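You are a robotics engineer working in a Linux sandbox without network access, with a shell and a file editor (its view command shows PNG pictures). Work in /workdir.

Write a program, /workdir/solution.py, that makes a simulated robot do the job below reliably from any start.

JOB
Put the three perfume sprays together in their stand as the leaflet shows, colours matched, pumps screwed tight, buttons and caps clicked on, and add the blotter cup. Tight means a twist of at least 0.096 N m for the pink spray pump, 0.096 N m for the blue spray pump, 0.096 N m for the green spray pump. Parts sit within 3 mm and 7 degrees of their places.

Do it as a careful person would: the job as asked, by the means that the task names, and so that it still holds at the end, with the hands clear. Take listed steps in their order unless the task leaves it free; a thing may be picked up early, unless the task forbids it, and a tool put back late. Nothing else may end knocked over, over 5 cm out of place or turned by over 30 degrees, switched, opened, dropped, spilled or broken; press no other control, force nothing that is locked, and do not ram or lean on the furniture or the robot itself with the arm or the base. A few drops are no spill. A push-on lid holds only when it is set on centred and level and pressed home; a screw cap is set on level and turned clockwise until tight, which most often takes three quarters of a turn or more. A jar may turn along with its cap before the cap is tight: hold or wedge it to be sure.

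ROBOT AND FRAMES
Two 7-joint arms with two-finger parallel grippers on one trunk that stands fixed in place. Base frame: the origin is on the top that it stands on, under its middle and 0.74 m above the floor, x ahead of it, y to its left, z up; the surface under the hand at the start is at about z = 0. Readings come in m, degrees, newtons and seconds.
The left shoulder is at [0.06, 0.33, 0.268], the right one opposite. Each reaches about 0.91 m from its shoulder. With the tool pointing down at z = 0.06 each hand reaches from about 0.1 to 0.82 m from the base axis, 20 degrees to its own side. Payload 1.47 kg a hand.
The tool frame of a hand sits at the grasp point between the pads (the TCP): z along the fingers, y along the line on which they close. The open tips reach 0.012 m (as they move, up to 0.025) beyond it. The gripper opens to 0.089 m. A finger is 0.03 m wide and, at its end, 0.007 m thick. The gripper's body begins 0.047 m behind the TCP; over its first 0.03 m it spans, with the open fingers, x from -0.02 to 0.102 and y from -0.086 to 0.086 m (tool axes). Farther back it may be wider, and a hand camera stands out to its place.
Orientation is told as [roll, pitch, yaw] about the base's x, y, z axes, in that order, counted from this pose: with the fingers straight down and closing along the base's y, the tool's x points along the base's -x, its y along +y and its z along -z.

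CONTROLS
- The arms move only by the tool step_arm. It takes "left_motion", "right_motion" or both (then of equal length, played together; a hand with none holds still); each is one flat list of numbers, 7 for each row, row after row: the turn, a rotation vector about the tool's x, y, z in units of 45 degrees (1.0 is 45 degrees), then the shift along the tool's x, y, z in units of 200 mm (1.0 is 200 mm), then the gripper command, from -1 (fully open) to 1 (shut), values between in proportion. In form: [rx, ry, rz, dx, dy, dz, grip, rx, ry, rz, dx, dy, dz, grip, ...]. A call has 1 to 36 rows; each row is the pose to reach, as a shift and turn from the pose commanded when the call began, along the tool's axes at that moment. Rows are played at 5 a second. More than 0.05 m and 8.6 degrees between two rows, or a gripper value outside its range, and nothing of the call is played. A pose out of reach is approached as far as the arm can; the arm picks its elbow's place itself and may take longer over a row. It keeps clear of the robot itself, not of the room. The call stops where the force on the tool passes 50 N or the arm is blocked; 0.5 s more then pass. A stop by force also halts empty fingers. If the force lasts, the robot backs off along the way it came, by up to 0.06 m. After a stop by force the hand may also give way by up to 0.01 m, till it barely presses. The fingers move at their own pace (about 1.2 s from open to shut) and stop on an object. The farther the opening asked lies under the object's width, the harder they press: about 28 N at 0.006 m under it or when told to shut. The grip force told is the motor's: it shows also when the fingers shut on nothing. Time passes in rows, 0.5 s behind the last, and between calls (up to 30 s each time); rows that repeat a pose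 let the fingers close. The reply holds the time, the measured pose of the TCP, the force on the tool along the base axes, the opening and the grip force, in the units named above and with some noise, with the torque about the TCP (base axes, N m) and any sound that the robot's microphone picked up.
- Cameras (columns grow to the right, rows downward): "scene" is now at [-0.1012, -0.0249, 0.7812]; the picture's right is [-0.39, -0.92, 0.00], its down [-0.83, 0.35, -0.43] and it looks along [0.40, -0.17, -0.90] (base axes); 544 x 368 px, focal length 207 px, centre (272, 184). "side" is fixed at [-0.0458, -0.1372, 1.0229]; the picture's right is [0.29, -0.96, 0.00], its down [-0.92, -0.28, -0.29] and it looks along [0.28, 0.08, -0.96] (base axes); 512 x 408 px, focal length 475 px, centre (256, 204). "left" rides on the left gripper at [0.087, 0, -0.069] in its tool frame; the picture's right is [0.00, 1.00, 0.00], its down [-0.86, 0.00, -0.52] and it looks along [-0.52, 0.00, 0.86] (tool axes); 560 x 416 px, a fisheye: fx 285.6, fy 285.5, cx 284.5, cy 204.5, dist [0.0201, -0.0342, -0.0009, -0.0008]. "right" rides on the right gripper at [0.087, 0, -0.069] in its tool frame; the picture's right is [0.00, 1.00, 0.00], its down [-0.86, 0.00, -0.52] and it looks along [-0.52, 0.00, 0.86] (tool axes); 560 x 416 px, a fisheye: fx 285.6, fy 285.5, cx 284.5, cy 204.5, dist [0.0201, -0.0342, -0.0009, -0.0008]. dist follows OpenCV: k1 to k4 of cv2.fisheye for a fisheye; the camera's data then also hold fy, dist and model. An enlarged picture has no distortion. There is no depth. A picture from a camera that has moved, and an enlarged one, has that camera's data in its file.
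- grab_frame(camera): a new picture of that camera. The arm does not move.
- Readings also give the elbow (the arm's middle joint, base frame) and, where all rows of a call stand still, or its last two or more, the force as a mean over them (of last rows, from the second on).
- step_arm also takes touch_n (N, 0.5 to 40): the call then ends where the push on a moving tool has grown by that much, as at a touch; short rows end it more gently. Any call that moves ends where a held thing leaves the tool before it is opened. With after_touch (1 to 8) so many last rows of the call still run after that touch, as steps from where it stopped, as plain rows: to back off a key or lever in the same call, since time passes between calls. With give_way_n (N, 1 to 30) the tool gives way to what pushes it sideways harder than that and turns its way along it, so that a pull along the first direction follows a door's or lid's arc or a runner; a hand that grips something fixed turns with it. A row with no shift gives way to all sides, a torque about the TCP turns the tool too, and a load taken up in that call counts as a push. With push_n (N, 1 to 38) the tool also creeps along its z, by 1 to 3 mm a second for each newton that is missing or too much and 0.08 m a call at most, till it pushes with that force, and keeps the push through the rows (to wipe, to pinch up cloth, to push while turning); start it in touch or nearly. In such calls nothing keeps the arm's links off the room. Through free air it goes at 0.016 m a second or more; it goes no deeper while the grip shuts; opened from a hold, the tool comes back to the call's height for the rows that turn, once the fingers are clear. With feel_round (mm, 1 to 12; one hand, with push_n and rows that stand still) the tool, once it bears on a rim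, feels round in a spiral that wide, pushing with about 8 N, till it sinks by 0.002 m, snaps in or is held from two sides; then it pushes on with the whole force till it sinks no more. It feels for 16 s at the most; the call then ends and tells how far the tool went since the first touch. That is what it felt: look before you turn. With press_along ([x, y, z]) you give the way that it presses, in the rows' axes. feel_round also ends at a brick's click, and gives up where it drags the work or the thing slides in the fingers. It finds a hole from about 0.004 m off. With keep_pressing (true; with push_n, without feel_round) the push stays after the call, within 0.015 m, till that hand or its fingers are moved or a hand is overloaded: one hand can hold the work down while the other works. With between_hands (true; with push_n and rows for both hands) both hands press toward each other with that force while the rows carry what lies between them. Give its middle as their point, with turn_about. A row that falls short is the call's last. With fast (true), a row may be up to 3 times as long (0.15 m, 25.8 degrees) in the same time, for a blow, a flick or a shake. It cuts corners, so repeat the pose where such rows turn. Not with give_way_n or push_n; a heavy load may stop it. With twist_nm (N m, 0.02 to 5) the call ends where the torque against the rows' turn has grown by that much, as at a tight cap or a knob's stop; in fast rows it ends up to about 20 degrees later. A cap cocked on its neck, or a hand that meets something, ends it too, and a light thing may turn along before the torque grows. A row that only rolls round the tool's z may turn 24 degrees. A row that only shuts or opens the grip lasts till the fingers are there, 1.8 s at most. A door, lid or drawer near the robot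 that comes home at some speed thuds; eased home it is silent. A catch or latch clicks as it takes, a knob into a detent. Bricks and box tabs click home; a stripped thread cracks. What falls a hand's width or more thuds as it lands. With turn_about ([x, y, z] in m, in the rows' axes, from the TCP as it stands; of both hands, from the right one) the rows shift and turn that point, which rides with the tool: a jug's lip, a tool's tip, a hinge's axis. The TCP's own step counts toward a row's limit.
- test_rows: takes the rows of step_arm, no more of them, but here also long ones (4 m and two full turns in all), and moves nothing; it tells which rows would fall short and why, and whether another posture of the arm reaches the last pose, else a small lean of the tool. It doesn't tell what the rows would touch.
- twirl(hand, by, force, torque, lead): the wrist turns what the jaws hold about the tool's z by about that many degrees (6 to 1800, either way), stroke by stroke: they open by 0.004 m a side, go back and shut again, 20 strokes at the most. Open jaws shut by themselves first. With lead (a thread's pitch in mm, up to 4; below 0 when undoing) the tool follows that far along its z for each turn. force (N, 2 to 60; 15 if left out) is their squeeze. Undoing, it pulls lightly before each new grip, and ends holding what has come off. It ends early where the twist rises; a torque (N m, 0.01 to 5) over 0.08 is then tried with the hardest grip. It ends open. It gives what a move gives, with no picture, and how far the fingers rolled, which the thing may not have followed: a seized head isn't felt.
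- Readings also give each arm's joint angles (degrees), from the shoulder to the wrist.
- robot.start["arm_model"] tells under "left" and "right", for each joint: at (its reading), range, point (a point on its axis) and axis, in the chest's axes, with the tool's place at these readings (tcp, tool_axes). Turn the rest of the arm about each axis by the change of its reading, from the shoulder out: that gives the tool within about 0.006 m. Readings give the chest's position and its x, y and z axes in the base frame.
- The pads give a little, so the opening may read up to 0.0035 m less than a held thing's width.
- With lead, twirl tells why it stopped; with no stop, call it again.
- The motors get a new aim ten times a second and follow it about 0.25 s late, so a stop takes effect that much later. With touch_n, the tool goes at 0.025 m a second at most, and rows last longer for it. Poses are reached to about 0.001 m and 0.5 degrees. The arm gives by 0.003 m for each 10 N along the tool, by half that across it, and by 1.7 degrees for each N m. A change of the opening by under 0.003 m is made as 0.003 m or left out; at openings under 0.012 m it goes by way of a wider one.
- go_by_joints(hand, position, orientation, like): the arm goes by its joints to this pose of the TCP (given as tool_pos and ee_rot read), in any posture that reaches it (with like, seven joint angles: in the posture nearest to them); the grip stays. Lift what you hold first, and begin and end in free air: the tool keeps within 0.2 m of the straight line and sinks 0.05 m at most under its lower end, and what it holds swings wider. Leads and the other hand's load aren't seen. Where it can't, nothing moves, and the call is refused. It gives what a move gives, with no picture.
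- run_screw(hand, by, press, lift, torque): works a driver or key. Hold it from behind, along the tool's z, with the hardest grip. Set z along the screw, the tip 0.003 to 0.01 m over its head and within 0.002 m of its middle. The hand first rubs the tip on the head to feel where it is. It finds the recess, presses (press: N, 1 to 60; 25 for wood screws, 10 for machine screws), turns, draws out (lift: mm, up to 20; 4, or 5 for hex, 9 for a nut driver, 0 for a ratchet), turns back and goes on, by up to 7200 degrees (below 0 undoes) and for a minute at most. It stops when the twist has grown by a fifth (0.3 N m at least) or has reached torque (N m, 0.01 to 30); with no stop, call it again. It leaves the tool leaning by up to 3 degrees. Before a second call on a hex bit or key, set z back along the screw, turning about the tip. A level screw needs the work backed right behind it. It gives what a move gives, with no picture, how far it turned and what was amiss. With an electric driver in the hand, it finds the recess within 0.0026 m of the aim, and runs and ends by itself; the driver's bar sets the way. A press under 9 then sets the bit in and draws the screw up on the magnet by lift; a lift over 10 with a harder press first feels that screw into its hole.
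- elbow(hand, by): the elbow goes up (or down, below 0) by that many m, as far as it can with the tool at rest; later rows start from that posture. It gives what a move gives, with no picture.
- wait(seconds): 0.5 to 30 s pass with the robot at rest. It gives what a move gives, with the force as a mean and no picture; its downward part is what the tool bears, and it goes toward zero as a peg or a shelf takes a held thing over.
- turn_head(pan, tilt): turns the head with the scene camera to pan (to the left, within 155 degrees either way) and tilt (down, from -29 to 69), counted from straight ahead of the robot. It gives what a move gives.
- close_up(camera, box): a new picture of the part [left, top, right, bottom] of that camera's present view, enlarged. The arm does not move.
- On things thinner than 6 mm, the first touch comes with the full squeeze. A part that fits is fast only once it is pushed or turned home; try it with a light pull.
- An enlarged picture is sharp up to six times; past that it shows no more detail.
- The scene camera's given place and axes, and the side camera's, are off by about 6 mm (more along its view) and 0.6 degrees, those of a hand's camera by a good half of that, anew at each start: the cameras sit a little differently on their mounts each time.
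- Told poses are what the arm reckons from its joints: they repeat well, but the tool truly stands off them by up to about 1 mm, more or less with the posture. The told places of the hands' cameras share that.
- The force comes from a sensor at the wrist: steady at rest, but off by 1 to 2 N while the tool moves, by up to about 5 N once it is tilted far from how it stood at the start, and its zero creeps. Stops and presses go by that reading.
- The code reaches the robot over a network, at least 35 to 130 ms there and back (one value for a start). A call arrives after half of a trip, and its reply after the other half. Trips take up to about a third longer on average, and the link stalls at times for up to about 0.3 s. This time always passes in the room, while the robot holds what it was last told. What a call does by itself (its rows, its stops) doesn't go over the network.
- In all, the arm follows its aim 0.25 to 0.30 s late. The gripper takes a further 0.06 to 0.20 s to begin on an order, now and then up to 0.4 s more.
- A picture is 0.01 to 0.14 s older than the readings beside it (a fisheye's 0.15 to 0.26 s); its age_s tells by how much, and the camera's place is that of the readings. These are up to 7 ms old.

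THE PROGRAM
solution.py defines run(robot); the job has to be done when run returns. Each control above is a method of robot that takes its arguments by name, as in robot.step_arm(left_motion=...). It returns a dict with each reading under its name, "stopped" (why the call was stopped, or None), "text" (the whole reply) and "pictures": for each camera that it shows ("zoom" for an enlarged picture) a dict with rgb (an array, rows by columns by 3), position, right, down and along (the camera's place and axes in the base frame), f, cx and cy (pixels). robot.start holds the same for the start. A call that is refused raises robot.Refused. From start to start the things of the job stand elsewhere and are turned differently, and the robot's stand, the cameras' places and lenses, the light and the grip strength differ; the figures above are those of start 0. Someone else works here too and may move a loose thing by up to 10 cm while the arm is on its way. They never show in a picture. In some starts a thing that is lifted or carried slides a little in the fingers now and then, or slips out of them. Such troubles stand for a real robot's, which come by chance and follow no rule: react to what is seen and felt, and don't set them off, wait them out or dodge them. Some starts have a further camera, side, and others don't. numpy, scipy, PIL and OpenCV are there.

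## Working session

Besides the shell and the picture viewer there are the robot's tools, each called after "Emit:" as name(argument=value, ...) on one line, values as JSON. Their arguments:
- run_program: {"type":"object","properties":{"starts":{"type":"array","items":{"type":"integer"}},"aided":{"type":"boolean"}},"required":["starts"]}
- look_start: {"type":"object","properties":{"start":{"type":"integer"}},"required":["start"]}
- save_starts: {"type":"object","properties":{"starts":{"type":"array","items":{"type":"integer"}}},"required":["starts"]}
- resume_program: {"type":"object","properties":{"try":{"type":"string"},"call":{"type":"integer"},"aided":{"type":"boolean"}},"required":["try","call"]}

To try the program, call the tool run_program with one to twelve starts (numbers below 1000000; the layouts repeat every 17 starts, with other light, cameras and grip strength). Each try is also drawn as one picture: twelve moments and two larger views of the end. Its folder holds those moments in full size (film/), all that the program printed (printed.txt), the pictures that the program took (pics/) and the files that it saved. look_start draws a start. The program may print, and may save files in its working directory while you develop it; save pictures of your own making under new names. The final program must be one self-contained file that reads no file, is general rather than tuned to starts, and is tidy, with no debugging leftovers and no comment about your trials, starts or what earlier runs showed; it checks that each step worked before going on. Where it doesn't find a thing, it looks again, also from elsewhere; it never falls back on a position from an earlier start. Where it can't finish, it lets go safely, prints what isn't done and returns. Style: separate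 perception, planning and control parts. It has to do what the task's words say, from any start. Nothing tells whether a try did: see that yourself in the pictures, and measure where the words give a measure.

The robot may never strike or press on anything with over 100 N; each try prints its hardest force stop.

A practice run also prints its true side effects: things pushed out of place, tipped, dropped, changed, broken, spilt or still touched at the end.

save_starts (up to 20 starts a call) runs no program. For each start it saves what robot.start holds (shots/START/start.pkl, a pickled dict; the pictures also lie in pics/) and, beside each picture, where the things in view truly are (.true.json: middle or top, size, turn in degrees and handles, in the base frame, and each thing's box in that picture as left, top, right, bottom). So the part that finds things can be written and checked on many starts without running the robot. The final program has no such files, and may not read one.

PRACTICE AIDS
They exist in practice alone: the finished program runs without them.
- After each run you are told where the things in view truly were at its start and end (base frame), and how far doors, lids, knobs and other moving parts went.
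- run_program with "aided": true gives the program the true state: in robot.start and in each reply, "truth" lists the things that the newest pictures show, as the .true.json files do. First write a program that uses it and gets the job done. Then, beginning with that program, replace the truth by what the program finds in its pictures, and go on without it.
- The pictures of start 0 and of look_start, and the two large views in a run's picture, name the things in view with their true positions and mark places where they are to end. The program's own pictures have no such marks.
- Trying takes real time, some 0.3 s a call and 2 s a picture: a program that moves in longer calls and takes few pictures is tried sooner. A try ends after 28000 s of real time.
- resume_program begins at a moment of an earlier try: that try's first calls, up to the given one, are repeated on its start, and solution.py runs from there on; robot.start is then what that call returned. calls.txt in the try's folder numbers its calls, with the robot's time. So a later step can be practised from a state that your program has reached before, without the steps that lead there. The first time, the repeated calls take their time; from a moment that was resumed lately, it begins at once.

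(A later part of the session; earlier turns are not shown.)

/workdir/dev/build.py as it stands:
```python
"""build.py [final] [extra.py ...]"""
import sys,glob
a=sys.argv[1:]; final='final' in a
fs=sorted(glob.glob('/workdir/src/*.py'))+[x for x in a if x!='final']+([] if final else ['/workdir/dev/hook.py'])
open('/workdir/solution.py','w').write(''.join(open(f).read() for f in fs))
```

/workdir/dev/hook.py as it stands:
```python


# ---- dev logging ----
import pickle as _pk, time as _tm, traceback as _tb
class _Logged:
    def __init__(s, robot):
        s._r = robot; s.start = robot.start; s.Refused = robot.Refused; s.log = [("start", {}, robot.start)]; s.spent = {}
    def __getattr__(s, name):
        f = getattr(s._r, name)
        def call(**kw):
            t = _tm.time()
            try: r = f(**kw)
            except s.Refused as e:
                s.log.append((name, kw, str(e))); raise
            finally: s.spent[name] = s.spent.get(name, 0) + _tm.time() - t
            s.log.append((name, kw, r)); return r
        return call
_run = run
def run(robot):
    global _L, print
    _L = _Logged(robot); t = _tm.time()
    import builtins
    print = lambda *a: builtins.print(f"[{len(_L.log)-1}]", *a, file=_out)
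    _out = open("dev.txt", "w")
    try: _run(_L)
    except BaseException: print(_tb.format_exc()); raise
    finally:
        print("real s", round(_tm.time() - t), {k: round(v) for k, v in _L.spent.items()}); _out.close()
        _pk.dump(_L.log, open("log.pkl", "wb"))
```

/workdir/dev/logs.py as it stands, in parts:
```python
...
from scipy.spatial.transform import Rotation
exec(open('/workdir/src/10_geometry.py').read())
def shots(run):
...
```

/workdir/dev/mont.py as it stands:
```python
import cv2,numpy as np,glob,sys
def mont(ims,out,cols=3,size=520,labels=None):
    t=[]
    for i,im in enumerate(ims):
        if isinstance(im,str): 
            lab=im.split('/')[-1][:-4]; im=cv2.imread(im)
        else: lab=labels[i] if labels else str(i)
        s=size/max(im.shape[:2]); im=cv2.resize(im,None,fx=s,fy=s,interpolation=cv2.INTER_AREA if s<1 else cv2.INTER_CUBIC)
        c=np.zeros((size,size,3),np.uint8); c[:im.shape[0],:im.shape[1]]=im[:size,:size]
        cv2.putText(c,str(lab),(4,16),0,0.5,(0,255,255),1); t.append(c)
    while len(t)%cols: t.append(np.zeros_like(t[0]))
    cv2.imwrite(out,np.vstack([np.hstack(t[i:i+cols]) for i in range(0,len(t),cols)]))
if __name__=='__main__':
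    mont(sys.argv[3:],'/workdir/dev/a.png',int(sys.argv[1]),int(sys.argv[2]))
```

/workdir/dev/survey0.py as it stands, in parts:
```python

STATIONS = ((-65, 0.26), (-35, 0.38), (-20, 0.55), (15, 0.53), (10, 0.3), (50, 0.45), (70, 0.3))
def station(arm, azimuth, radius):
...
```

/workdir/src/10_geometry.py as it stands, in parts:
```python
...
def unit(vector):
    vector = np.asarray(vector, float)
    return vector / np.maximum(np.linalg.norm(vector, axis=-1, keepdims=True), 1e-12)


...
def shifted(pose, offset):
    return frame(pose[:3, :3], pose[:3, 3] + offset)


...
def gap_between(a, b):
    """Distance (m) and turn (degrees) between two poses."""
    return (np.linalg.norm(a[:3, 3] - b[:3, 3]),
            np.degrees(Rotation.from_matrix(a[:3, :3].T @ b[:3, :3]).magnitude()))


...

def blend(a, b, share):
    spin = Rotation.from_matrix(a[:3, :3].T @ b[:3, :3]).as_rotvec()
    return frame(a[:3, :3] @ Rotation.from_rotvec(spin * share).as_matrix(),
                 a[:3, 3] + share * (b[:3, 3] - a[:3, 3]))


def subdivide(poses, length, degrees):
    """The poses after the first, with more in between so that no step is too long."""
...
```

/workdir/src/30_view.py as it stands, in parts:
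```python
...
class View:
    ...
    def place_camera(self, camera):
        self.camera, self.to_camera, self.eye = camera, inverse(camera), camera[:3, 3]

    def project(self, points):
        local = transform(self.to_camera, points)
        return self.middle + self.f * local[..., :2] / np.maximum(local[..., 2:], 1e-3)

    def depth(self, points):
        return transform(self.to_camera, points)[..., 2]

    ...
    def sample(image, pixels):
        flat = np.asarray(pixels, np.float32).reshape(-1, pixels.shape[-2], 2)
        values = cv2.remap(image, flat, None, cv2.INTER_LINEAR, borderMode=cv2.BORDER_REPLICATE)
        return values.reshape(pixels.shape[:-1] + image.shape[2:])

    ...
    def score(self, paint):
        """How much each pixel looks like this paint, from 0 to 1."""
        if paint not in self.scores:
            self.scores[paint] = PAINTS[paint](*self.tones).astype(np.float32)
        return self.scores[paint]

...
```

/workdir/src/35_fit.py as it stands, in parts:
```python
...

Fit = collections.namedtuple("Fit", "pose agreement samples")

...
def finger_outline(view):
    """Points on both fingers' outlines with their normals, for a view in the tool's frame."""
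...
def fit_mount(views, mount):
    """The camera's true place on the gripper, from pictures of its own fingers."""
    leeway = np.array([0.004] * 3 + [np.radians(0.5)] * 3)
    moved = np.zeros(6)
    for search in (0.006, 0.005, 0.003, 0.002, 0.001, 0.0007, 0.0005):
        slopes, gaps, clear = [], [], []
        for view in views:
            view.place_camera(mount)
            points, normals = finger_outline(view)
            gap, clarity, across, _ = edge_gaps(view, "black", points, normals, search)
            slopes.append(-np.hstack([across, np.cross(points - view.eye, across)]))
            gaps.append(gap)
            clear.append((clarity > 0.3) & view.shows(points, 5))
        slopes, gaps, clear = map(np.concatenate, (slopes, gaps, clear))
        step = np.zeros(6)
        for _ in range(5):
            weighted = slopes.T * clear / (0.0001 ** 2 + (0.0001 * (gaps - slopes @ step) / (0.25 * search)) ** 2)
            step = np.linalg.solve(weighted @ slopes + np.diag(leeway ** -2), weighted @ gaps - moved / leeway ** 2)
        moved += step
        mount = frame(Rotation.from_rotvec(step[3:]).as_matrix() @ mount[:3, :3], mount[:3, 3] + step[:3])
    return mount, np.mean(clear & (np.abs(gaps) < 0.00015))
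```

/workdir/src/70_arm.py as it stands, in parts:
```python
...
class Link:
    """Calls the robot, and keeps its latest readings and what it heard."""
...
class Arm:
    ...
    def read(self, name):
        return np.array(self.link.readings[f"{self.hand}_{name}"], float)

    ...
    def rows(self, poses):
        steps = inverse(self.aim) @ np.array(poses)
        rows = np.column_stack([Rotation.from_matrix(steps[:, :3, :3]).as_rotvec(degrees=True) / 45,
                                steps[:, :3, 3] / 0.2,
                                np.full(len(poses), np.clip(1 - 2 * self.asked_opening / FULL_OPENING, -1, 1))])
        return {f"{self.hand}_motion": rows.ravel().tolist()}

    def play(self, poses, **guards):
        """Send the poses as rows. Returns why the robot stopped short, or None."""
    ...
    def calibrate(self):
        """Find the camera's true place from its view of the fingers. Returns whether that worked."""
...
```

```bash
cd /workdir && cat runs/015_start3/dev.txt; ls runs/015_start3 runs/015_start3/pics | head -70; python3 - <<'E'
import pickle
L=pickle.load(open('runs/015_start3/log.pkl','rb'))
for i,(n,k,r) in enumerate(L[:12]):
    if n=='test_rows': print(i,n,r['text'])
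for i,(n,k,r) in enumerate(L):
    if n=='close_up': print(i,k)
print(L[1][2]['text'])
print(L[0][2].keys())
E
```

```text
[6] right [ True] False [-70. -52.  -0. 142.   0.  70.  -0.] [-30. -59. -22. 141. -28.  78.  27.] [0.0003 0.1   ]
[9] left [ True] True [ 65. -61.  -0. 145.   0.  75.  -0.] [ 26. -66.  18. 144.  26.  83. -28.] [0.0004 0.2294]
[15] calibrated True [-0.0048 -0.0017  0.0061]
[19] left [ True] True [ 35. -35.   0. 133.   0.  62.  -0.] [  4. -39.  22. 133.  19.  65. -16.] [0.0003 0.2151]
[22] left [ True] True [ 20.  -2.   0. 104.   0.  58.  -0.] [ -6.  -2.  26. 104.   1.  58.  -1.] [0.0007 0.2153]
[25] left [ True] True [-15.  -6.   0. 108.   0.  57.  -0.] [-22.  -6.   6. 108.   1.  57.  -0.] [0.0008 0.1147]
[28] left [ True] True [-10. -52.  -0. 142.   0.  70.  -0.] [-19. -52.   6. 142.   6.  70.  -6.] [0.0006 0.3556]
[31] left [ True] True [-50. -21.   0. 123.   0.  58.  -0.] [-39. -22.  -9. 123.  -5.  58.   3.] [0.0007 0.2236]
[34] left [ True] True [-70. -52.  -0. 142.   0.  70.  -0.] [-54. -53. -10. 142. -11.  71.  11.] [0.0005 0.1   ]
[38] right [ True] True [ 65. -61.  -0. 145.  -0.  75.  -0.] [ 46. -62.  10. 145.  13.  77. -14.] [0.0007 0.1906]
[44] calibrated False [-0.0004 -0.0004  0.0002]
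[48] right [ True] True [ 35. -35.  -0. 133.   0.  62.  -0.] [ 27. -36.   6. 133.   5.  62.  -4.] [0.0008 0.1   ]
[51] right [ True] True [ 20.  -2.  -0. 104.  -0.  58.  -0.] [ 19.  -2.   1. 104.   0.  58.  -0.] [0.0012 0.2761]
[54] right [ True] True [-15.  -6.  -0. 108.  -0.  57.  -0.] [  1.  -6. -15. 108.  -2.  58.   1.] [0.0011 0.1414]
[57] right [ True] True [-10. -52.  -0. 142.   0.  70.  -0.] [  0. -52.  -6. 142.  -7.  70.   7.] [1.000e-04 2.764e-01]
[60] right [ True] True [-50. -21.  -0. 123.   0.  58.  -0.] [-18. -24. -26. 123. -14.  60.  11.] [0.0013 0.2992]
[63] right [ True] True [-70. -52.  -0. 142.   0.  70.  -0.] [-36. -57. -19. 141. -23.  75.  22.] [0.0006 0.2151]
[64] real s 54 {'step_arm': 38, 'test_rows': 3, 'close_up': 13}
runs/015_start3:
calls.txt
dev.txt
film
film.png
log.pkl
pics
printed.txt
solution.py
views.pkl

runs/015_start3/pics:
000_left.json
000_left.png
000_right.json
000_right.png
000_scene.json
000_scene.png
000_side.json
000_side.png
014_zoom.json
014_zoom.png
016_zoom.json
016_zoom.png
018_zoom.json
018_zoom.png
021_zoom.json
021_zoom.png
024_zoom.json
024_zoom.png
028_zoom.json
028_zoom.png
031_zoom.json
031_zoom.png
035_zoom.json
035_zoom.png
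038_zoom.json
038_zoom.png
042_zoom.json
042_zoom.png
048_zoom.json
048_zoom.png
050_zoom.json
050_zoom.png
052_zoom.json
052_zoom.png
055_zoom.json
055_zoom.png
058_zoom.json
058_zoom.png
062_zoom.json
062_zoom.png
065_zoom.json
065_zoom.png
069_zoom.json
069_zoom.png
072_zoom.json
072_zoom.png
076_zoom.json
076_zoom.png
3 test_rows right hand would fall short: row 16, 17, 18, 19, 20, 21, 22 (row 16: the arm would meet the robot's body; short by 0.009 m and 141.0 degrees; another posture of the arm reaches the last pose)
7 test_rows every row is in reach
11 {'camera': 'left', 'box': [144, 136, 424, 416]}
13 {'camera': 'left', 'box': [186, 189, 382, 385]}
15 {'camera': 'left', 'box': [222, 224, 346, 349]}
17 {'camera': 'left', 'box': [76, 0, 492, 416]}
20 {'camera': 'left', 'box': [76, 0, 492, 416]}
23 {'camera': 'left', 'box': [76, 0, 492, 416]}
26 {'camera': 'left', 'box': [76, 0, 492, 416]}
29 {'camera': 'left', 'box': [76, 0, 492, 416]}
32 {'camera': 'left', 'box': [76, 0, 492, 416]}
35 {'camera': 'left', 'box': [76, 0, 492, 416]}
40 {'camera': 'right', 'box': [140, 131, 425, 416]}
42 {'camera': 'right', 'box': [183, 186, 383, 386]}
44 {'camera': 'right', 'box': [219, 222, 346, 349]}
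46 {'camera': 'right', 'box': [76, 0, 492, 416]}
49 {'camera': 'right', 'box': [76, 0, 492, 416]}
52 {'camera': 'right', 'box': [76, 0, 492, 416]}
55 {'camera': 'right', 'box': [76, 0, 492, 416]}
58 {'camera': 'right', 'box': [76, 0, 492, 416]}
61 {'camera': 'right', 'box': [76, 0, 492, 416]}
64 {'camera': 'right', 'box': [76, 0, 492, 416]}
t: 1.6
left_tool_pos: [0.4329, 0.1633, 0.36]
left_ee_rot: [0.0, 0.0, 0.0]
left_ft_force: [0.0, 0.1, 0.0]
left_mean force: [-0.23, 0.17, 0.44]
left_wrist_torque: [-0.02, 0.0, 0.0]
left_grip_width: 0.0889
left_grasp_force: 0.0
left_joint angles: [39.2, -13.7, -13.0, 109.3, -3.0, 84.1, -153.1]
left_elbow: [0.0519, 0.3519, 0.565]
right_tool_pos: [0.4061, -0.2216, 0.2785]
right_ee_rot: [0.0, -0.1, 0.1]
right_ft_force: [0.0, 0.0, 0.0]
right_mean force: [0.0, 0.02, -0.01]
right_wrist_torque: [0.01, 0.0, 0.0]
right_grip_width: 0.0889
right_grasp_force: 0.1
right_joint angles: [77.6, -36.5, -47.5, 129.2, -26.6, 78.6, -138.1]
right_elbow: [0.0658, -0.481, 0.5251]
left joints allow a turn about the tool's z of: [20.0, -330.0]
chest position: [-0.0002, -0.0001, 0.2677]
chest axes: [[1.0, 0.0, 0.0], [0.0, 1.0, 0.0], [0.0, 0.0, 1.0]]
head pan, tilt: [5.4, 62.8]
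dict_keys(['stopped', 'text', 't', 'left_tool_pos', 'left_ee_rot', 'left_ft_force', 'left_wrist_torque', 'left_grip_width', 'left_grasp_force', 'left_joint angles', 'left_elbow', 'right_tool_pos', 'right_ee_rot', 'right_ft_force', 'right_wrist_torque', 'right_grip_width', 'right_grasp_force', 'right_joint angles', 'right_elbow', 'chest position', 'chest axes', 'head pan, tilt', 'truth', 'pictures', 'arm_model'])
```

```bash
cd /workdir && python3 dev/mont.py 3 420 runs/015_start3/pics/0{14,16,18,48,50,52}_zoom.png
```

```text
(no output)
```

View /workdir/dev/a.png

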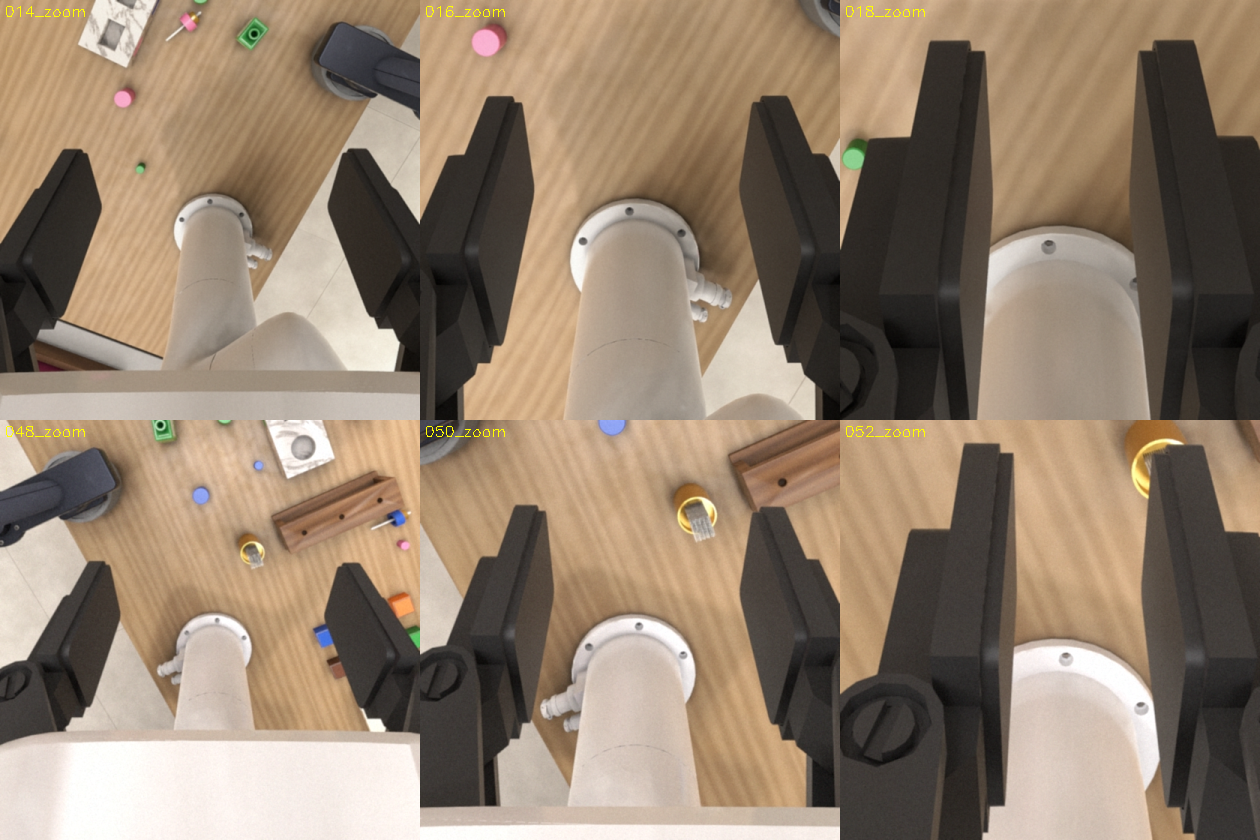

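```bash
cd /workdir && cat > dev/replay.py <<'E'
"""Replay robot: feeds a run's log.pkl to a (changed) program, as long as the calls match."""
import pickle, sys, glob, importlib.util, types
class End(BaseException): pass
class Replay:
    class Refused(Exception): pass
    def __init__(s, folder, stop=None):
        s.log = pickle.load(open(f'{folder}/log.pkl', 'rb')); s.start = s.log[0][2]; s.k = 0; s.stop = stop
    def __getattr__(s, name):
        def call(**kw):
            s.k += 1
            if s.k >= len(s.log) or s.k == s.stop: raise End(f'end at {s.k}')
            n, k, r = s.log[s.k]
            if n != name: raise End(f'diverged at {s.k}: {name} vs logged {n}')
            if isinstance(r, str): raise s.Refused(r)
            return r
        return call
def load(*extra):
    m = types.ModuleType('sol')
    for f in sorted(glob.glob('/workdir/src/*.py')) + list(extra):
        exec(compile(open(f).read(), f, 'exec'), m.__dict__)
    return m
E
python3 - <<'E'
import re
p='/workdir/src/35_fit.py'; s=open(p).read()
s=s.replace('''    leeway = np.array([0.004] * 3 + [np.radians(0.5)] * 3)
    moved = np.zeros(6)
    for search in (0.006, 0.005, 0.003, 0.002, 0.001, 0.0007, 0.0005):
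''','''    leeway = np.array([0.005] * 3 + [np.radians(0.5)] * 3)
    shifts, merits = lattice(0.015, 0.0015, 3), 0
    for view in views:
        view.place_camera(mount)
        merits = merits + contrast(view, "black", *finger_outline(view), -shifts, 0.0012)
    moved = np.append(shifts[np.argmax(merits)], np.zeros(3))
    mount = shifted(mount, moved[:3])
    for search in (0.002, 0.002, 0.001, 0.0007, 0.0005):
''')
s=s.replace('''Fit = collections''','''def contrast(view, paint, points, normals, shifts, width):
    """For each shift of an outline: how much more of the paint lies inside it than outside, summed."""
    pixels = view.project(points + shifts[:, None])
    across = normals * max(width * view.f / np.median(view.depth(points)), 1.5)
    return (view.sample(view.score(paint), pixels - across) - view.sample(view.score(paint), pixels + across)).sum(axis=1)


Fit = collections''')
open(p,'w').write(s)
p='/workdir/src/10_geometry.py'; s=open(p).read()
s=s.replace('''def blend(a''','''def lattice(reach, step, dimensions=2):
    """Shifts spread evenly over a disc in the level plane, or over a ball."""
    line = np.arange(-round(reach / step), round(reach / step) + 1) * step
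    shifts = np.stack(np.meshgrid(line, line, line if dimensions == 3 else 0), -1).reshape(-1, 3)
    return shifts[np.linalg.norm(shifts, axis=1) <= reach + 1e-9]


def blend(a''')
open(p,'w').write(s)
p='/workdir/src/70_arm.py'; s=open(p).read()
s=s.replace('''        rows = np.column_stack([Rotation.from_matrix(steps[:, :3, :3]).as_rotvec(degrees=True) / 45,
                                steps[:, :3, 3] / 0.2,
''','''        turns = Rotation.from_matrix(steps[:, :3, :3]).as_rotvec(degrees=True)
        for before, after in zip(turns, turns[1:]):
            if np.linalg.norm(after - before) > 180:
                after -= 360 * unit(after)
        rows = np.column_stack([turns / 45, steps[:, :3, 3] / 0.2,
''')
open(p,'w').write(s)
p='/workdir/dev/survey0.py'; s=open(p).read()
s=s.replace("STATIONS = ((-65, 0.26), (-35, 0.38), (-20, 0.55), (15, 0.53), (10, 0.3), (50, 0.45), (70, 0.3))","STATIONS = ((-70, 0.26), (-42, 0.40), (-25, 0.24), (-12, 0.44), (20, 0.42), (30, 0.24), (70, 0.3))")
open(p,'w').write(s)
E
cat > dev/t1.py <<'E'
import sys; sys.path.insert(0,'/workdir/dev')
from replay import *
m=load('/workdir/dev/survey0.py')
fm=m.fit_mount
def f(v,mo):
    r=fm(v,mo); print('fit',(r[0]-mo)[:3,3].round(4),m.gap_between(r[0],mo),r[1]); return r
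m.fit_mount=f
m.Arm.move=lambda s,*p,**k: s.play(m.subdivide([s.aim,*p],.04,8)+[p[-1]]*2)
r=Replay(sys.argv[1]); link=m.Link(r); arms={h:m.Arm(link,h) for h in m.HANDS}
for h,k in (('left',9),('right',38)):
    r.k=k; link.readings=r.log[k][2]; arms[h].aim=arms[h].pose; arms[h].calibrate()
E
python3 dev/t1.py runs/015_start3
```

```text
fit [-0.0048 -0.0017  0.0061] (np.float64(0.007961171943987317), np.float64(0.06428824050405972)) 0.7041666666666667
fit [-0.0006 -0.0051 -0.0044] (np.float64(0.006735715021844382), np.float64(0.4222833995852277)) 0.5833333333333334
```

```bash
cd /workdir && python3 dev/build.py dev/survey0.py
```

```text
(no output)
```

Emit:
run_program(starts=[17,18,19,20,21,22,23,24,25], aided=true)

```text
start 17: the program ran to its end; ended at 69 s after 64 calls; force stops 0; side effects: none; picture: runs/016_start17/film.png
truly, at the start (base frame, m): marble perfume stand middle [0.264, -0.039, 0.014], turned -91.0 degrees; pink perfume bottle middle [0.17, 0.154, 0.031], turned -72.0 degrees; blue perfume bottle middle [0.189, 0.094, 0.031], turned 40.0 degrees; green perfume bottle middle [0.359, 0.218, 0.031], turned 145.0 degrees; blotter cup middle [0.155, -0.216, 0.042], turned 121.0 degrees; pink spray pump middle [0.391, -0.346, 0.012], turned 102.0 degrees; pink spray button middle [0.436, -0.032, 0.007], turned 153.0 degrees; pink spray cap middle [0.386, 0.026, 0.014], turned 84.0 degrees; blue spray pump middle [0.165, 0.019, 0.012], turned 129.0 degrees; blue spray button middle [0.186, -0.17, 0.007], turned -105.0 degrees; blue spray cap middle [0.153, 0.252, 0.014], turned 29.0 degrees; green spray pump middle [0.184, -0.286, 0.012], turned 33.0 degrees; green spray button middle [0.307, -0.391, 0.007],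 turned 161.0 degrees; green spray cap middle [0.454, 0.251, 0.014], turned -77.0 degrees; pump holder middle [0.328, -0.25, 0.025], turned -87.0 degrees; perfume spray leaflet middle [0.571, -0.009, 0.133], turned -86.0 degrees
truly, at the end (base frame, m): marble perfume stand middle [0.264, -0.039, 0.014], turned -91.0 degrees; pink perfume bottle middle [0.17, 0.154, 0.031], turned -72.0 degrees; blue perfume bottle middle [0.189, 0.094, 0.031], turned 40.0 degrees; green perfume bottle middle [0.359, 0.218, 0.031], turned 145.0 degrees; blotter cup middle [0.155, -0.216, 0.042], turned 121.0 degrees; pink spray pump middle [0.391, -0.346, 0.012], turned 102.0 degrees; pink spray button middle [0.436, -0.032, 0.007], turned 153.0 degrees; pink spray cap middle [0.386, 0.026, 0.014], turned 84.0 degrees; blue spray pump middle [0.165, 0.019, 0.012], turned 129.0 degrees; blue spray button middle [0.186, -0.17, 0.007], turned -105.0 degrees; blue spray cap middle [0.153, 0.252, 0.014], turned 29.0 degrees; green spray pump middle [0.184, -0.286, 0.012], turned 33.0 degrees; green spray button middle [0.307, -0.391, 0.007], turned 161.0 degrees; green spray cap middle [0.454, 0.251, 0.014], turned -77.0 degrees; stepped side middle [0.215, 0.675, 0.083], turned -90.0 degrees; tester stand sign middle [0.215, 0.63, 0.039], turned -180.0 degrees

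start 18: the program ran to its end; ended at 66 s after 63 calls; force stops 0; side effects: none; picture: runs/016_start18/film.png
truly, at the start (base frame, m): marble perfume stand middle [0.325, -0.145, 0.014], turned -90.0 degrees; pink perfume bottle middle [0.424, -0.275, 0.031], turned -89.0 degrees; blue perfume bottle middle [0.413, -0.161, 0.031], turned -125.0 degrees; green perfume bottle middle [0.237, -0.029, 0.031], turned -108.0 degrees; blotter cup middle [0.186, -0.393, 0.042], turned -177.0 degrees; pink spray pump middle [0.229, -0.276, 0.012], turned -7.0 degrees; pink spray button middle [0.206, 0.053, 0.007], turned 24.0 degrees; pink spray cap middle [0.359, 0.091, 0.014], turned 67.0 degrees; blue spray pump middle [0.258, -0.204, 0.012], turned 111.0 degrees; blue spray button middle [0.165, -0.252, 0.007], turned 133.0 degrees; blue spray cap middle [0.156, 0.007, 0.014], turned -74.0 degrees; green spray pump middle [0.177, -0.081, 0.012], turned 56.0 degrees; green spray button middle [0.156, 0.076, 0.007], turned 98.0 degrees; green spray cap middle [0.357, 0.212, 0.014], turned -6.0 degrees; perfume spray leaflet middle [0.604, -0.04, 0.133], turned -93.0 degrees; powder brush middle [0.445, -0.567, 0.034], turned -90.0 degrees
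truly, at the end (base frame, m): marble perfume stand middle [0.325, -0.145, 0.014], turned -90.0 degrees; pink perfume bottle middle [0.424, -0.275, 0.031], turned -89.0 degrees; blue perfume bottle middle [0.413, -0.161, 0.031], turned -125.0 degrees; green perfume bottle middle [0.237, -0.029, 0.031], turned -108.0 degrees; blotter cup middle [0.186, -0.393, 0.042], turned -177.0 degrees; pink spray pump middle [0.229, -0.276, 0.012], turned -7.0 degrees; pink spray button middle [0.206, 0.053, 0.007], turned 24.0 degrees; pink spray cap middle [0.359, 0.091, 0.014], turned 67.0 degrees; blue spray pump middle [0.258, -0.204, 0.012], turned 111.0 degrees; blue spray button middle [0.165, -0.252, 0.007], turned 133.0 degrees; blue spray cap middle [0.156, 0.007, 0.014], turned -74.0 degrees; green spray pump middle [0.177, -0.081, 0.012], turned 56.0 degrees; green spray button middle [0.156, 0.076, 0.007], turned 98.0 degrees; green spray cap middle [0.357, 0.212, 0.014], turned -6.0 degrees; stepped side middle [0.215, 0.62, 0.083], turned -90.0 degrees; stepped side middle [0.215, 0.575, 0.083], turned -90.0 degrees

start 19: the program ran to its end; ended at 73 s after 64 calls; force stops 0; side effects: none; picture: runs/016_start19/film.png
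truly, at the start (base frame, m): marble perfume stand middle [0.325, -0.045, 0.014], turned -90.0 degrees; pink perfume bottle middle [0.431, 0.061, 0.031], turned -103.0 degrees; blue perfume bottle middle [0.403, -0.021, 0.031], turned 170.0 degrees; green perfume bottle middle [0.271, 0.133, 0.031], turned -141.0 degrees; blotter cup middle [0.451, -0.331, 0.042], turned -82.0 degrees; pink spray pump middle [0.263, -0.043, 0.012], turned -95.0 degrees; pink spray button middle [0.264, 0.041, 0.007], turned -156.0 degrees; pink spray cap middle [0.442, -0.072, 0.014], turned 90.0 degrees; blue spray pump middle [0.177, -0.084, 0.012], turned -169.0 degrees; blue spray button middle [0.4, -0.149, 0.007], turned -93.0 degrees; blue spray cap middle [0.217, -0.021, 0.014], turned -82.0 degrees; green spray pump middle [0.172, -0.009, 0.012], turned -14.0 degrees; green spray button middle [0.168, -0.146, 0.007], turned 67.0 degrees; green spray cap middle [0.181, 0.076, 0.014], turned 116.0 degrees; pump holder middle [0.32, -0.24, 0.025], turned -90.0 degrees; perfume spray leaflet middle [0.576, 0.063, 0.133], turned -89.0 degrees
truly, at the end (base frame, m): marble perfume stand middle [0.325, -0.045, 0.014], turned -90.0 degrees; pink perfume bottle middle [0.431, 0.061, 0.031], turned -103.0 degrees; blue perfume bottle middle [0.403, -0.021, 0.031], turned 170.0 degrees; green perfume bottle middle [0.271, 0.133, 0.031], turned -141.0 degrees; blotter cup middle [0.451, -0.331, 0.042], turned -82.0 degrees; pink spray pump middle [0.263, -0.043, 0.012], turned -95.0 degrees; pink spray button middle [0.264, 0.041, 0.007], turned -156.0 degrees; pink spray cap middle [0.442, -0.072, 0.014], turned 90.0 degrees; blue spray pump middle [0.177, -0.084, 0.012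], turned -169.0 degrees; blue spray button middle [0.4, -0.149, 0.007], turned -93.0 degrees; blue spray cap middle [0.217, -0.021, 0.014], turned -82.0 degrees; green spray pump middle [0.172, -0.009, 0.012], turned -14.0 degrees; green spray button middle [0.168, -0.146, 0.007], turned 67.0 degrees; green spray cap middle [0.181, 0.076, 0.014], turned 116.0 degrees; stepped side middle [0.215, 0.675, 0.083], turned -90.0 degrees; tester stand sign middle [0.215, 0.63, 0.039], turned -180.0 degrees

start 20: the program ran to its end; ended at 74 s after 64 calls; force stops 0; side effects: none; picture: runs/016_start20/film.png
truly, at the start (base frame, m): marble perfume stand middle [0.314, 0.011, 0.014], turned -91.0 degrees; pink perfume bottle middle [0.404, -0.061, 0.031], turned -30.0 degrees; blue perfume bottle middle [0.456, 0.345, 0.031], turned -160.0 degrees; green perfume bottle middle [0.145, 0.024, 0.031], turned 75.0 degrees; blotter cup middle [0.186, -0.187, 0.042], turned 84.0 degrees; pink spray pump middle [0.234, 0.053, 0.012], turned -117.0 degrees; pink spray button middle [0.406, -0.288, 0.007], turned 6.0 degrees; pink spray cap middle [0.27, 0.181, 0.014], turned 121.0 degrees; blue spray pump middle [0.398, -0.24, 0.012], turned 0.0 degrees; blue spray button middle [0.246, -0.08, 0.007], turned -39.0 degrees; blue spray cap middle [0.151, -0.084, 0.014], turned 63.0 degrees; green spray pump middle [0.437, 0.061, 0.012], turned 136.0 degrees; green spray button middle [0.208, 0.278, 0.007], turned -144.0 degrees; green spray cap middle [0.229, 0.005, 0.014], turned 171.0 degrees; pump holder middle [0.32, -0.19, 0.025], turned -90.0 degrees; perfume spray leaflet middle [0.606, -0.06, 0.133], turned -87.0 degrees
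truly, at the end (base frame, m): marble perfume stand middle [0.314, 0.011, 0.014], turned -91.0 degrees; pink perfume bottle middle [0.404, -0.061, 0.031], turned -30.0 degrees; blue perfume bottle middle [0.456, 0.345, 0.031], turned -160.0 degrees; green perfume bottle middle [0.145, 0.024, 0.031], turned 75.0 degrees; blotter cup middle [0.186, -0.187, 0.042], turned 84.0 degrees; pink spray pump middle [0.234, 0.053, 0.012], turned -117.0 degrees; pink spray button middle [0.406, -0.288, 0.007], turned 6.0 degrees; pink spray cap middle [0.27, 0.181, 0.014], turned 121.0 degrees; blue spray pump middle [0.398, -0.24, 0.012], turned 0.0 degrees; blue spray button middle [0.246, -0.08, 0.007], turned -39.0 degrees; blue spray cap middle [0.151, -0.084, 0.014], turned 63.0 degrees; green spray pump middle [0.437, 0.061, 0.012], turned 136.0 degrees; green spray button middle [0.208, 0.278, 0.007], turned -144.0 degrees; green spray cap middle [0.229, 0.005, 0.014], turned 171.0 degrees; stepped side middle [0.215, 0.725, 0.083], turned -90.0 degrees; tester stand sign middle [0.215, 0.68, 0.039], turned -180.0 degrees

start 21: the program ran to its end; ended at 70 s after 64 calls; force stops 0; side effects: none; picture: runs/016_start21/film.png
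truly, at the start (base frame, m): marble perfume stand middle [0.281, -0.002, 0.014], turned 105.0 degrees; pink perfume bottle middle [0.246, 0.167, 0.031], turned 106.0 degrees; blue perfume bottle middle [0.151, 0.15, 0.031], turned -41.0 degrees; green perfume bottle middle [0.304, 0.2, 0.031], turned -38.0 degrees; blotter cup middle [0.12, -0.13, 0.042], turned 5.0 degrees; pink spray pump middle [0.378, -0.18, 0.012], turned 92.0 degrees; pink spray button middle [0.372, 0.094, 0.007], turned 9.0 degrees; pink spray cap middle [0.28, 0.355, 0.014], turned -171.0 degrees; blue spray pump middle [0.357, -0.31, 0.012], turned 127.0 degrees; blue spray button middle [0.037, -0.169, 0.007], turned -126.0 degrees; blue spray cap middle [0.317, 0.265, 0.014], turned 178.0 degrees; green spray pump middle [0.177, -0.283, 0.012], turned 94.0 degrees; green spray button middle [0.374, -0.03, 0.007], turned -17.0 degrees; green spray cap middle [0.183, -0.015, 0.014], turned 2.0 degrees; perfume spray leaflet middle [0.548, -0.109, 0.133], turned -97.0 degrees; pump holder middle [0.263, -0.234, 0.025], turned -98.0 degrees
truly, at the end (base frame, m): marble perfume stand middle [0.281, -0.002, 0.014], turned 105.0 degrees; pink perfume bottle middle [0.246, 0.167, 0.031], turned 106.0 degrees; blue perfume bottle middle [0.151, 0.15, 0.031], turned -41.0 degrees; green perfume bottle middle [0.304, 0.2, 0.031], turned -38.0 degrees; blotter cup middle [0.12, -0.13, 0.042], turned 5.0 degrees; pink spray pump middle [0.378, -0.18, 0.012], turned 92.0 degrees; pink spray button middle [0.372, 0.094, 0.007], turned 9.0 degrees; pink spray cap middle [0.28, 0.355, 0.014], turned -171.0 degrees; blue spray pump middle [0.357, -0.31, 0.012], turned 127.0 degrees; blue spray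 button middle [0.037, -0.169, 0.007], turned -126.0 degrees; blue spray cap middle [0.317, 0.265, 0.014], turned 178.0 degrees; green spray pump middle [0.177, -0.283, 0.012], turned 94.0 degrees; green spray button middle [0.374, -0.03, 0.007], turned -17.0 degrees; green spray cap middle [0.183, -0.015, 0.014], turned 2.0 degrees; stepped side middle [0.165, 0.675, 0.083], turned -90.0 degrees; tester stand sign middle [0.165, 0.63, 0.039], turned -180.0 degrees

start 22: the program ran to its end; ended at 75 s after 64 calls; force stops 0; side effects: none; picture: runs/016_start22/film.png
truly, at the start (base frame, m): marble perfume stand middle [0.318, 0.014, 0.014], turned -85.0 degrees; pink perfume bottle middle [0.21, 0.151, 0.031], turned 45.0 degrees; blue perfume bottle middle [0.272, 0.245, 0.031], turned -176.0 degrees; green perfume bottle middle [0.079, 0.068, 0.031], turned 154.0 degrees; blotter cup middle [0.403, -0.268, 0.042], turned -107.0 degrees; pink spray pump middle [0.168, 0.053, 0.012], turned 162.0 degrees; pink spray button middle [0.14, -0.234, 0.007], turned -39.0 degrees; pink spray cap middle [0.449, 0.078, 0.014], turned 166.0 degrees; blue spray pump middle [0.334, -0.325, 0.012], turned -168.0 degrees; blue spray button middle [0.465, -0.009, 0.007], turned -153.0 degrees; blue spray cap middle [0.22, 0.253, 0.014], turned -154.0 degrees; green spray pump middle [0.211, -0.069, 0.012], turned 65.0 degrees; green spray button middle [0.254, 0.366, 0.007], turned 133.0 degrees; green spray cap middle [0.466, 0.299, 0.014], turned -142.0 degrees; pump holder middle [0.32, -0.19, 0.025], turned -90.0 degrees; perfume spray leaflet middle [0.605, -0.042, 0.133], turned -90.0 degrees
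truly, at the end (base frame, m): marble perfume stand middle [0.318, 0.014, 0.014], turned -85.0 degrees; pink perfume bottle middle [0.21, 0.151, 0.031], turned 45.0 degrees; blue perfume bottle middle [0.272, 0.245, 0.031], turned -176.0 degrees; green perfume bottle middle [0.079, 0.068, 0.031], turned 154.0 degrees; blotter cup middle [0.403, -0.268, 0.042], turned -107.0 degrees; pink spray pump middle [0.168, 0.053, 0.012], turned 162.0 degrees; pink spray cap middle [0.449, 0.078, 0.014], turned 166.0 degrees; blue spray pump middle [0.334, -0.325, 0.012], turned -168.0 degrees; blue spray button middle [0.465, -0.009, 0.007], turned -153.0 degrees; blue spray cap middle [0.22, 0.253, 0.014], turned -154.0 degrees; green spray pump middle [0.211, -0.069, 0.012], turned 65.0 degrees; green spray button middle [0.254, 0.366, 0.007], turned 133.0 degrees; green spray cap middle [0.466, 0.299, 0.014], turned -142.0 degrees; stepped side middle [0.215, 0.725, 0.083], turned -90.0 degrees; tester stand sign middle [0.215, 0.68, 0.039], turned -180.0 degrees; stepped side middle [0.215, 0.77, 0.083], turned -90.0 degrees

start 23: the program ran to its end; ended at 70 s after 64 calls; force stops 0; side effects: none; picture: runs/016_start23/film.png
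truly, at the start (base frame, m): marble perfume stand middle [0.295, -0.036, 0.014], turned -103.0 degrees; pink perfume bottle middle [0.457, 0.061, 0.031], turned 88.0 degrees; blue perfume bottle middle [0.395, -0.094, 0.031], turned 81.0 degrees; green perfume bottle middle [0.089, 0.06, 0.031], turned 159.0 degrees; blotter cup middle [0.217, -0.364, 0.042], turned 55.0 degrees; pink spray pump middle [0.398, -0.007, 0.012], turned 130.0 degrees; pink spray button middle [0.111, -0.052, 0.007], turned -135.0 degrees; pink spray cap middle [0.168, 0.252, 0.014], turned 27.0 degrees; blue spray pump middle [0.411, 0.05, 0.012], turned -100.0 degrees; blue spray button middle [0.145, 0.16, 0.007], turned -131.0 degrees; blue spray cap middle [0.343, 0.2, 0.014], turned -150.0 degrees; green spray pump middle [0.149, -0.177, 0.012], turned 37.0 degrees; green spray button middle [0.152, 0.026, 0.007], turned 30.0 degrees; green spray cap middle [0.284, 0.135, 0.014], turned 168.0 degrees; perfume spray leaflet middle [0.589, -0.12, 0.133], turned -91.0 degrees; pump holder middle [0.32, -0.24, 0.025], turned -90.0 degrees
truly, at the end (base frame, m): marble perfume stand middle [0.295, -0.036, 0.014], turned -103.0 degrees; pink perfume bottle middle [0.457, 0.061, 0.031], turned 88.0 degrees; blue perfume bottle middle [0.395, -0.094, 0.031], turned 81.0 degrees; green perfume bottle middle [0.089, 0.06, 0.031], turned 159.0 degrees; blotter cup middle [0.217, -0.364, 0.042], turned 55.0 degrees; pink spray pump middle [0.398, -0.007, 0.012], turned 130.0 degrees; pink spray button middle [0.111, -0.052, 0.007], turned -135.0 degrees; pink spray cap middle [0.168, 0.252, 0.014], turned 27.0 degrees; blue spray pump middle [0.411, 0.05, 0.012], turned -100.0 degrees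; blue spray button middle [0.145, 0.16, 0.007], turned -131.0 degrees; blue spray cap middle [0.343, 0.2, 0.014], turned -150.0 degrees; green spray pump middle [0.149, -0.177, 0.012], turned 37.0 degrees; green spray button middle [0.152, 0.026, 0.007], turned 30.0 degrees; green spray cap middle [0.284, 0.135, 0.014], turned 168.0 degrees; stepped side middle [0.215, 0.675, 0.083], turned -90.0 degrees; tester stand sign middle [0.215, 0.63, 0.039], turned -180.0 degrees

start 24: the program ran to its end; ended at 75 s after 64 calls; force stops 0; side effects: none; picture: runs/016_start24/film.png
truly, at the start (base frame, m): marble perfume stand middle [0.325, -0.095, 0.014], turned -90.0 degrees; pink perfume bottle middle [0.363, 0.089, 0.031], turned -7.0 degrees; blue perfume bottle middle [0.481, 0.133, 0.031], turned 143.0 degrees; green perfume bottle middle [0.408, -0.186, 0.031], turned 47.0 degrees; blotter cup middle [0.143, -0.128, 0.042], turned -88.0 degrees; pink spray pump middle [0.172, -0.331, 0.012], turned 147.0 degrees; pink spray button middle [0.368, 0.146, 0.007], turned -115.0 degrees; pink spray cap middle [0.175, -0.043, 0.014], turned -84.0 degrees; blue spray pump middle [0.245, -0.103, 0.012], turned -25.0 degrees; blue spray button middle [0.401, -0.132, 0.007], turned 96.0 degrees; blue spray cap middle [0.282, 0.194, 0.014], turned 175.0 degrees; green spray pump middle [0.396, -0.04, 0.012], turned -59.0 degrees; green spray button middle [0.313, 0.061, 0.007], turned -57.0 degrees; green spray cap middle [0.464, 0.031, 0.014], turned -176.0 degrees; pump holder middle [0.32, -0.29, 0.025], turned -90.0 degrees; perfume spray leaflet middle [0.614, -0.128, 0.133], turned -90.0 degrees
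truly, at the end (base frame, m): marble perfume stand middle [0.325, -0.095, 0.014], turned -90.0 degrees; pink perfume bottle middle [0.363, 0.089, 0.031], turned -7.0 degrees; blue perfume bottle middle [0.481, 0.133, 0.031], turned 143.0 degrees; green perfume bottle middle [0.408, -0.186, 0.031], turned 47.0 degrees; blotter cup middle [0.143, -0.128, 0.042], turned -88.0 degrees; pink spray pump middle [0.172, -0.331, 0.012], turned 147.0 degrees; pink spray button middle [0.368, 0.146, 0.007], turned -115.0 degrees; pink spray cap middle [0.175, -0.043, 0.014], turned -84.0 degrees; blue spray pump middle [0.245, -0.103, 0.012], turned -25.0 degrees; blue spray button middle [0.401, -0.132, 0.007], turned 96.0 degrees; blue spray cap middle [0.282, 0.194, 0.014], turned 175.0 degrees; green spray pump middle [0.396, -0.04, 0.012], turned -59.0 degrees; green spray button middle [0.313, 0.061, 0.007], turned -57.0 degrees; green spray cap middle [0.464, 0.031, 0.014], turned -176.0 degrees; stepped side middle [0.215, 0.625, 0.083], turned -90.0 degrees; stepped side middle [0.215, 0.67, 0.083], turned -90.0 degrees

start 25: the program ran to its end; ended at 75 s after 64 calls; force stops 0; side effects: none; picture: runs/016_start25/film.png
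truly, at the start (base frame, m): marble perfume stand middle [0.325, 0.405, 0.014], turned -90.0 degrees; pink perfume bottle middle [0.269, 0.572, 0.031], turned -6.0 degrees; blue perfume bottle middle [0.343, 0.689, 0.031], turned 177.0 degrees; green perfume bottle middle [0.463, 0.629, 0.031], turned -101.0 degrees; blotter cup middle [0.442, 0.293, 0.042], turned 68.0 degrees; pink spray pump middle [0.392, 0.456, 0.012], turned 36.0 degrees; pink spray button middle [0.089, 0.544, 0.007], turned 114.0 degrees; pink spray cap middle [0.446, 0.37, 0.014], turned -128.0 degrees; blue spray pump middle [0.128, 0.059, 0.012], turned 132.0 degrees; blue spray button middle [0.132, 0.22, 0.007], turned 139.0 degrees; blue spray cap middle [0.185, 0.495, 0.014], turned -119.0 degrees; green spray pump middle [0.248, 0.296, 0.012], turned -34.0 degrees; green spray button middle [0.178, 0.597, 0.007], turned 122.0 degrees; green spray cap middle [0.243, 0.43, 0.014], turned -131.0 degrees; powder brush middle [0.445, -0.017, 0.034], turned -90.0 degrees; orange eyeshadow pan middle [0.372, 0.016, 0.008], turned -90.0 degrees
truly, at the end (base frame, m): marble perfume stand middle [0.325, 0.405, 0.014], turned -90.0 degrees; pink perfume bottle middle [0.269, 0.572, 0.031], turned -6.0 degrees; blue perfume bottle middle [0.343, 0.689, 0.031], turned 177.0 degrees; green perfume bottle middle [0.463, 0.629, 0.031], turned -101.0 degrees; blotter cup middle [0.442, 0.293, 0.042], turned 68.0 degrees; pink spray pump middle [0.392, 0.456, 0.012], turned 36.0 degrees; pink spray button middle [0.089, 0.544, 0.007], turned 114.0 degrees; pink spray cap middle [0.446, 0.37, 0.014], turned -128.0 degrees; blue spray pump middle [0.128, 0.059, 0.012], turned 132.0 degrees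; blue spray cap middle [0.185, 0.495, 0.014], turned -119.0 degrees; green spray pump middle [0.248, 0.296, 0.012], turned -34.0 degrees; green spray button middle [0.178, 0.597, 0.007], turned 122.0 degrees; green spray cap middle [0.243, 0.43, 0.014], turned -131.0 degrees; eyeshadow brush middle [0.337, -0.47, 0.026], turned -90.0 degrees; palette mirror middle [0.393, -0.47, 0.049], turned -90.0 degrees; brush holder middle [0.365, -0.47, 0.015], turned -90.0 degrees
```

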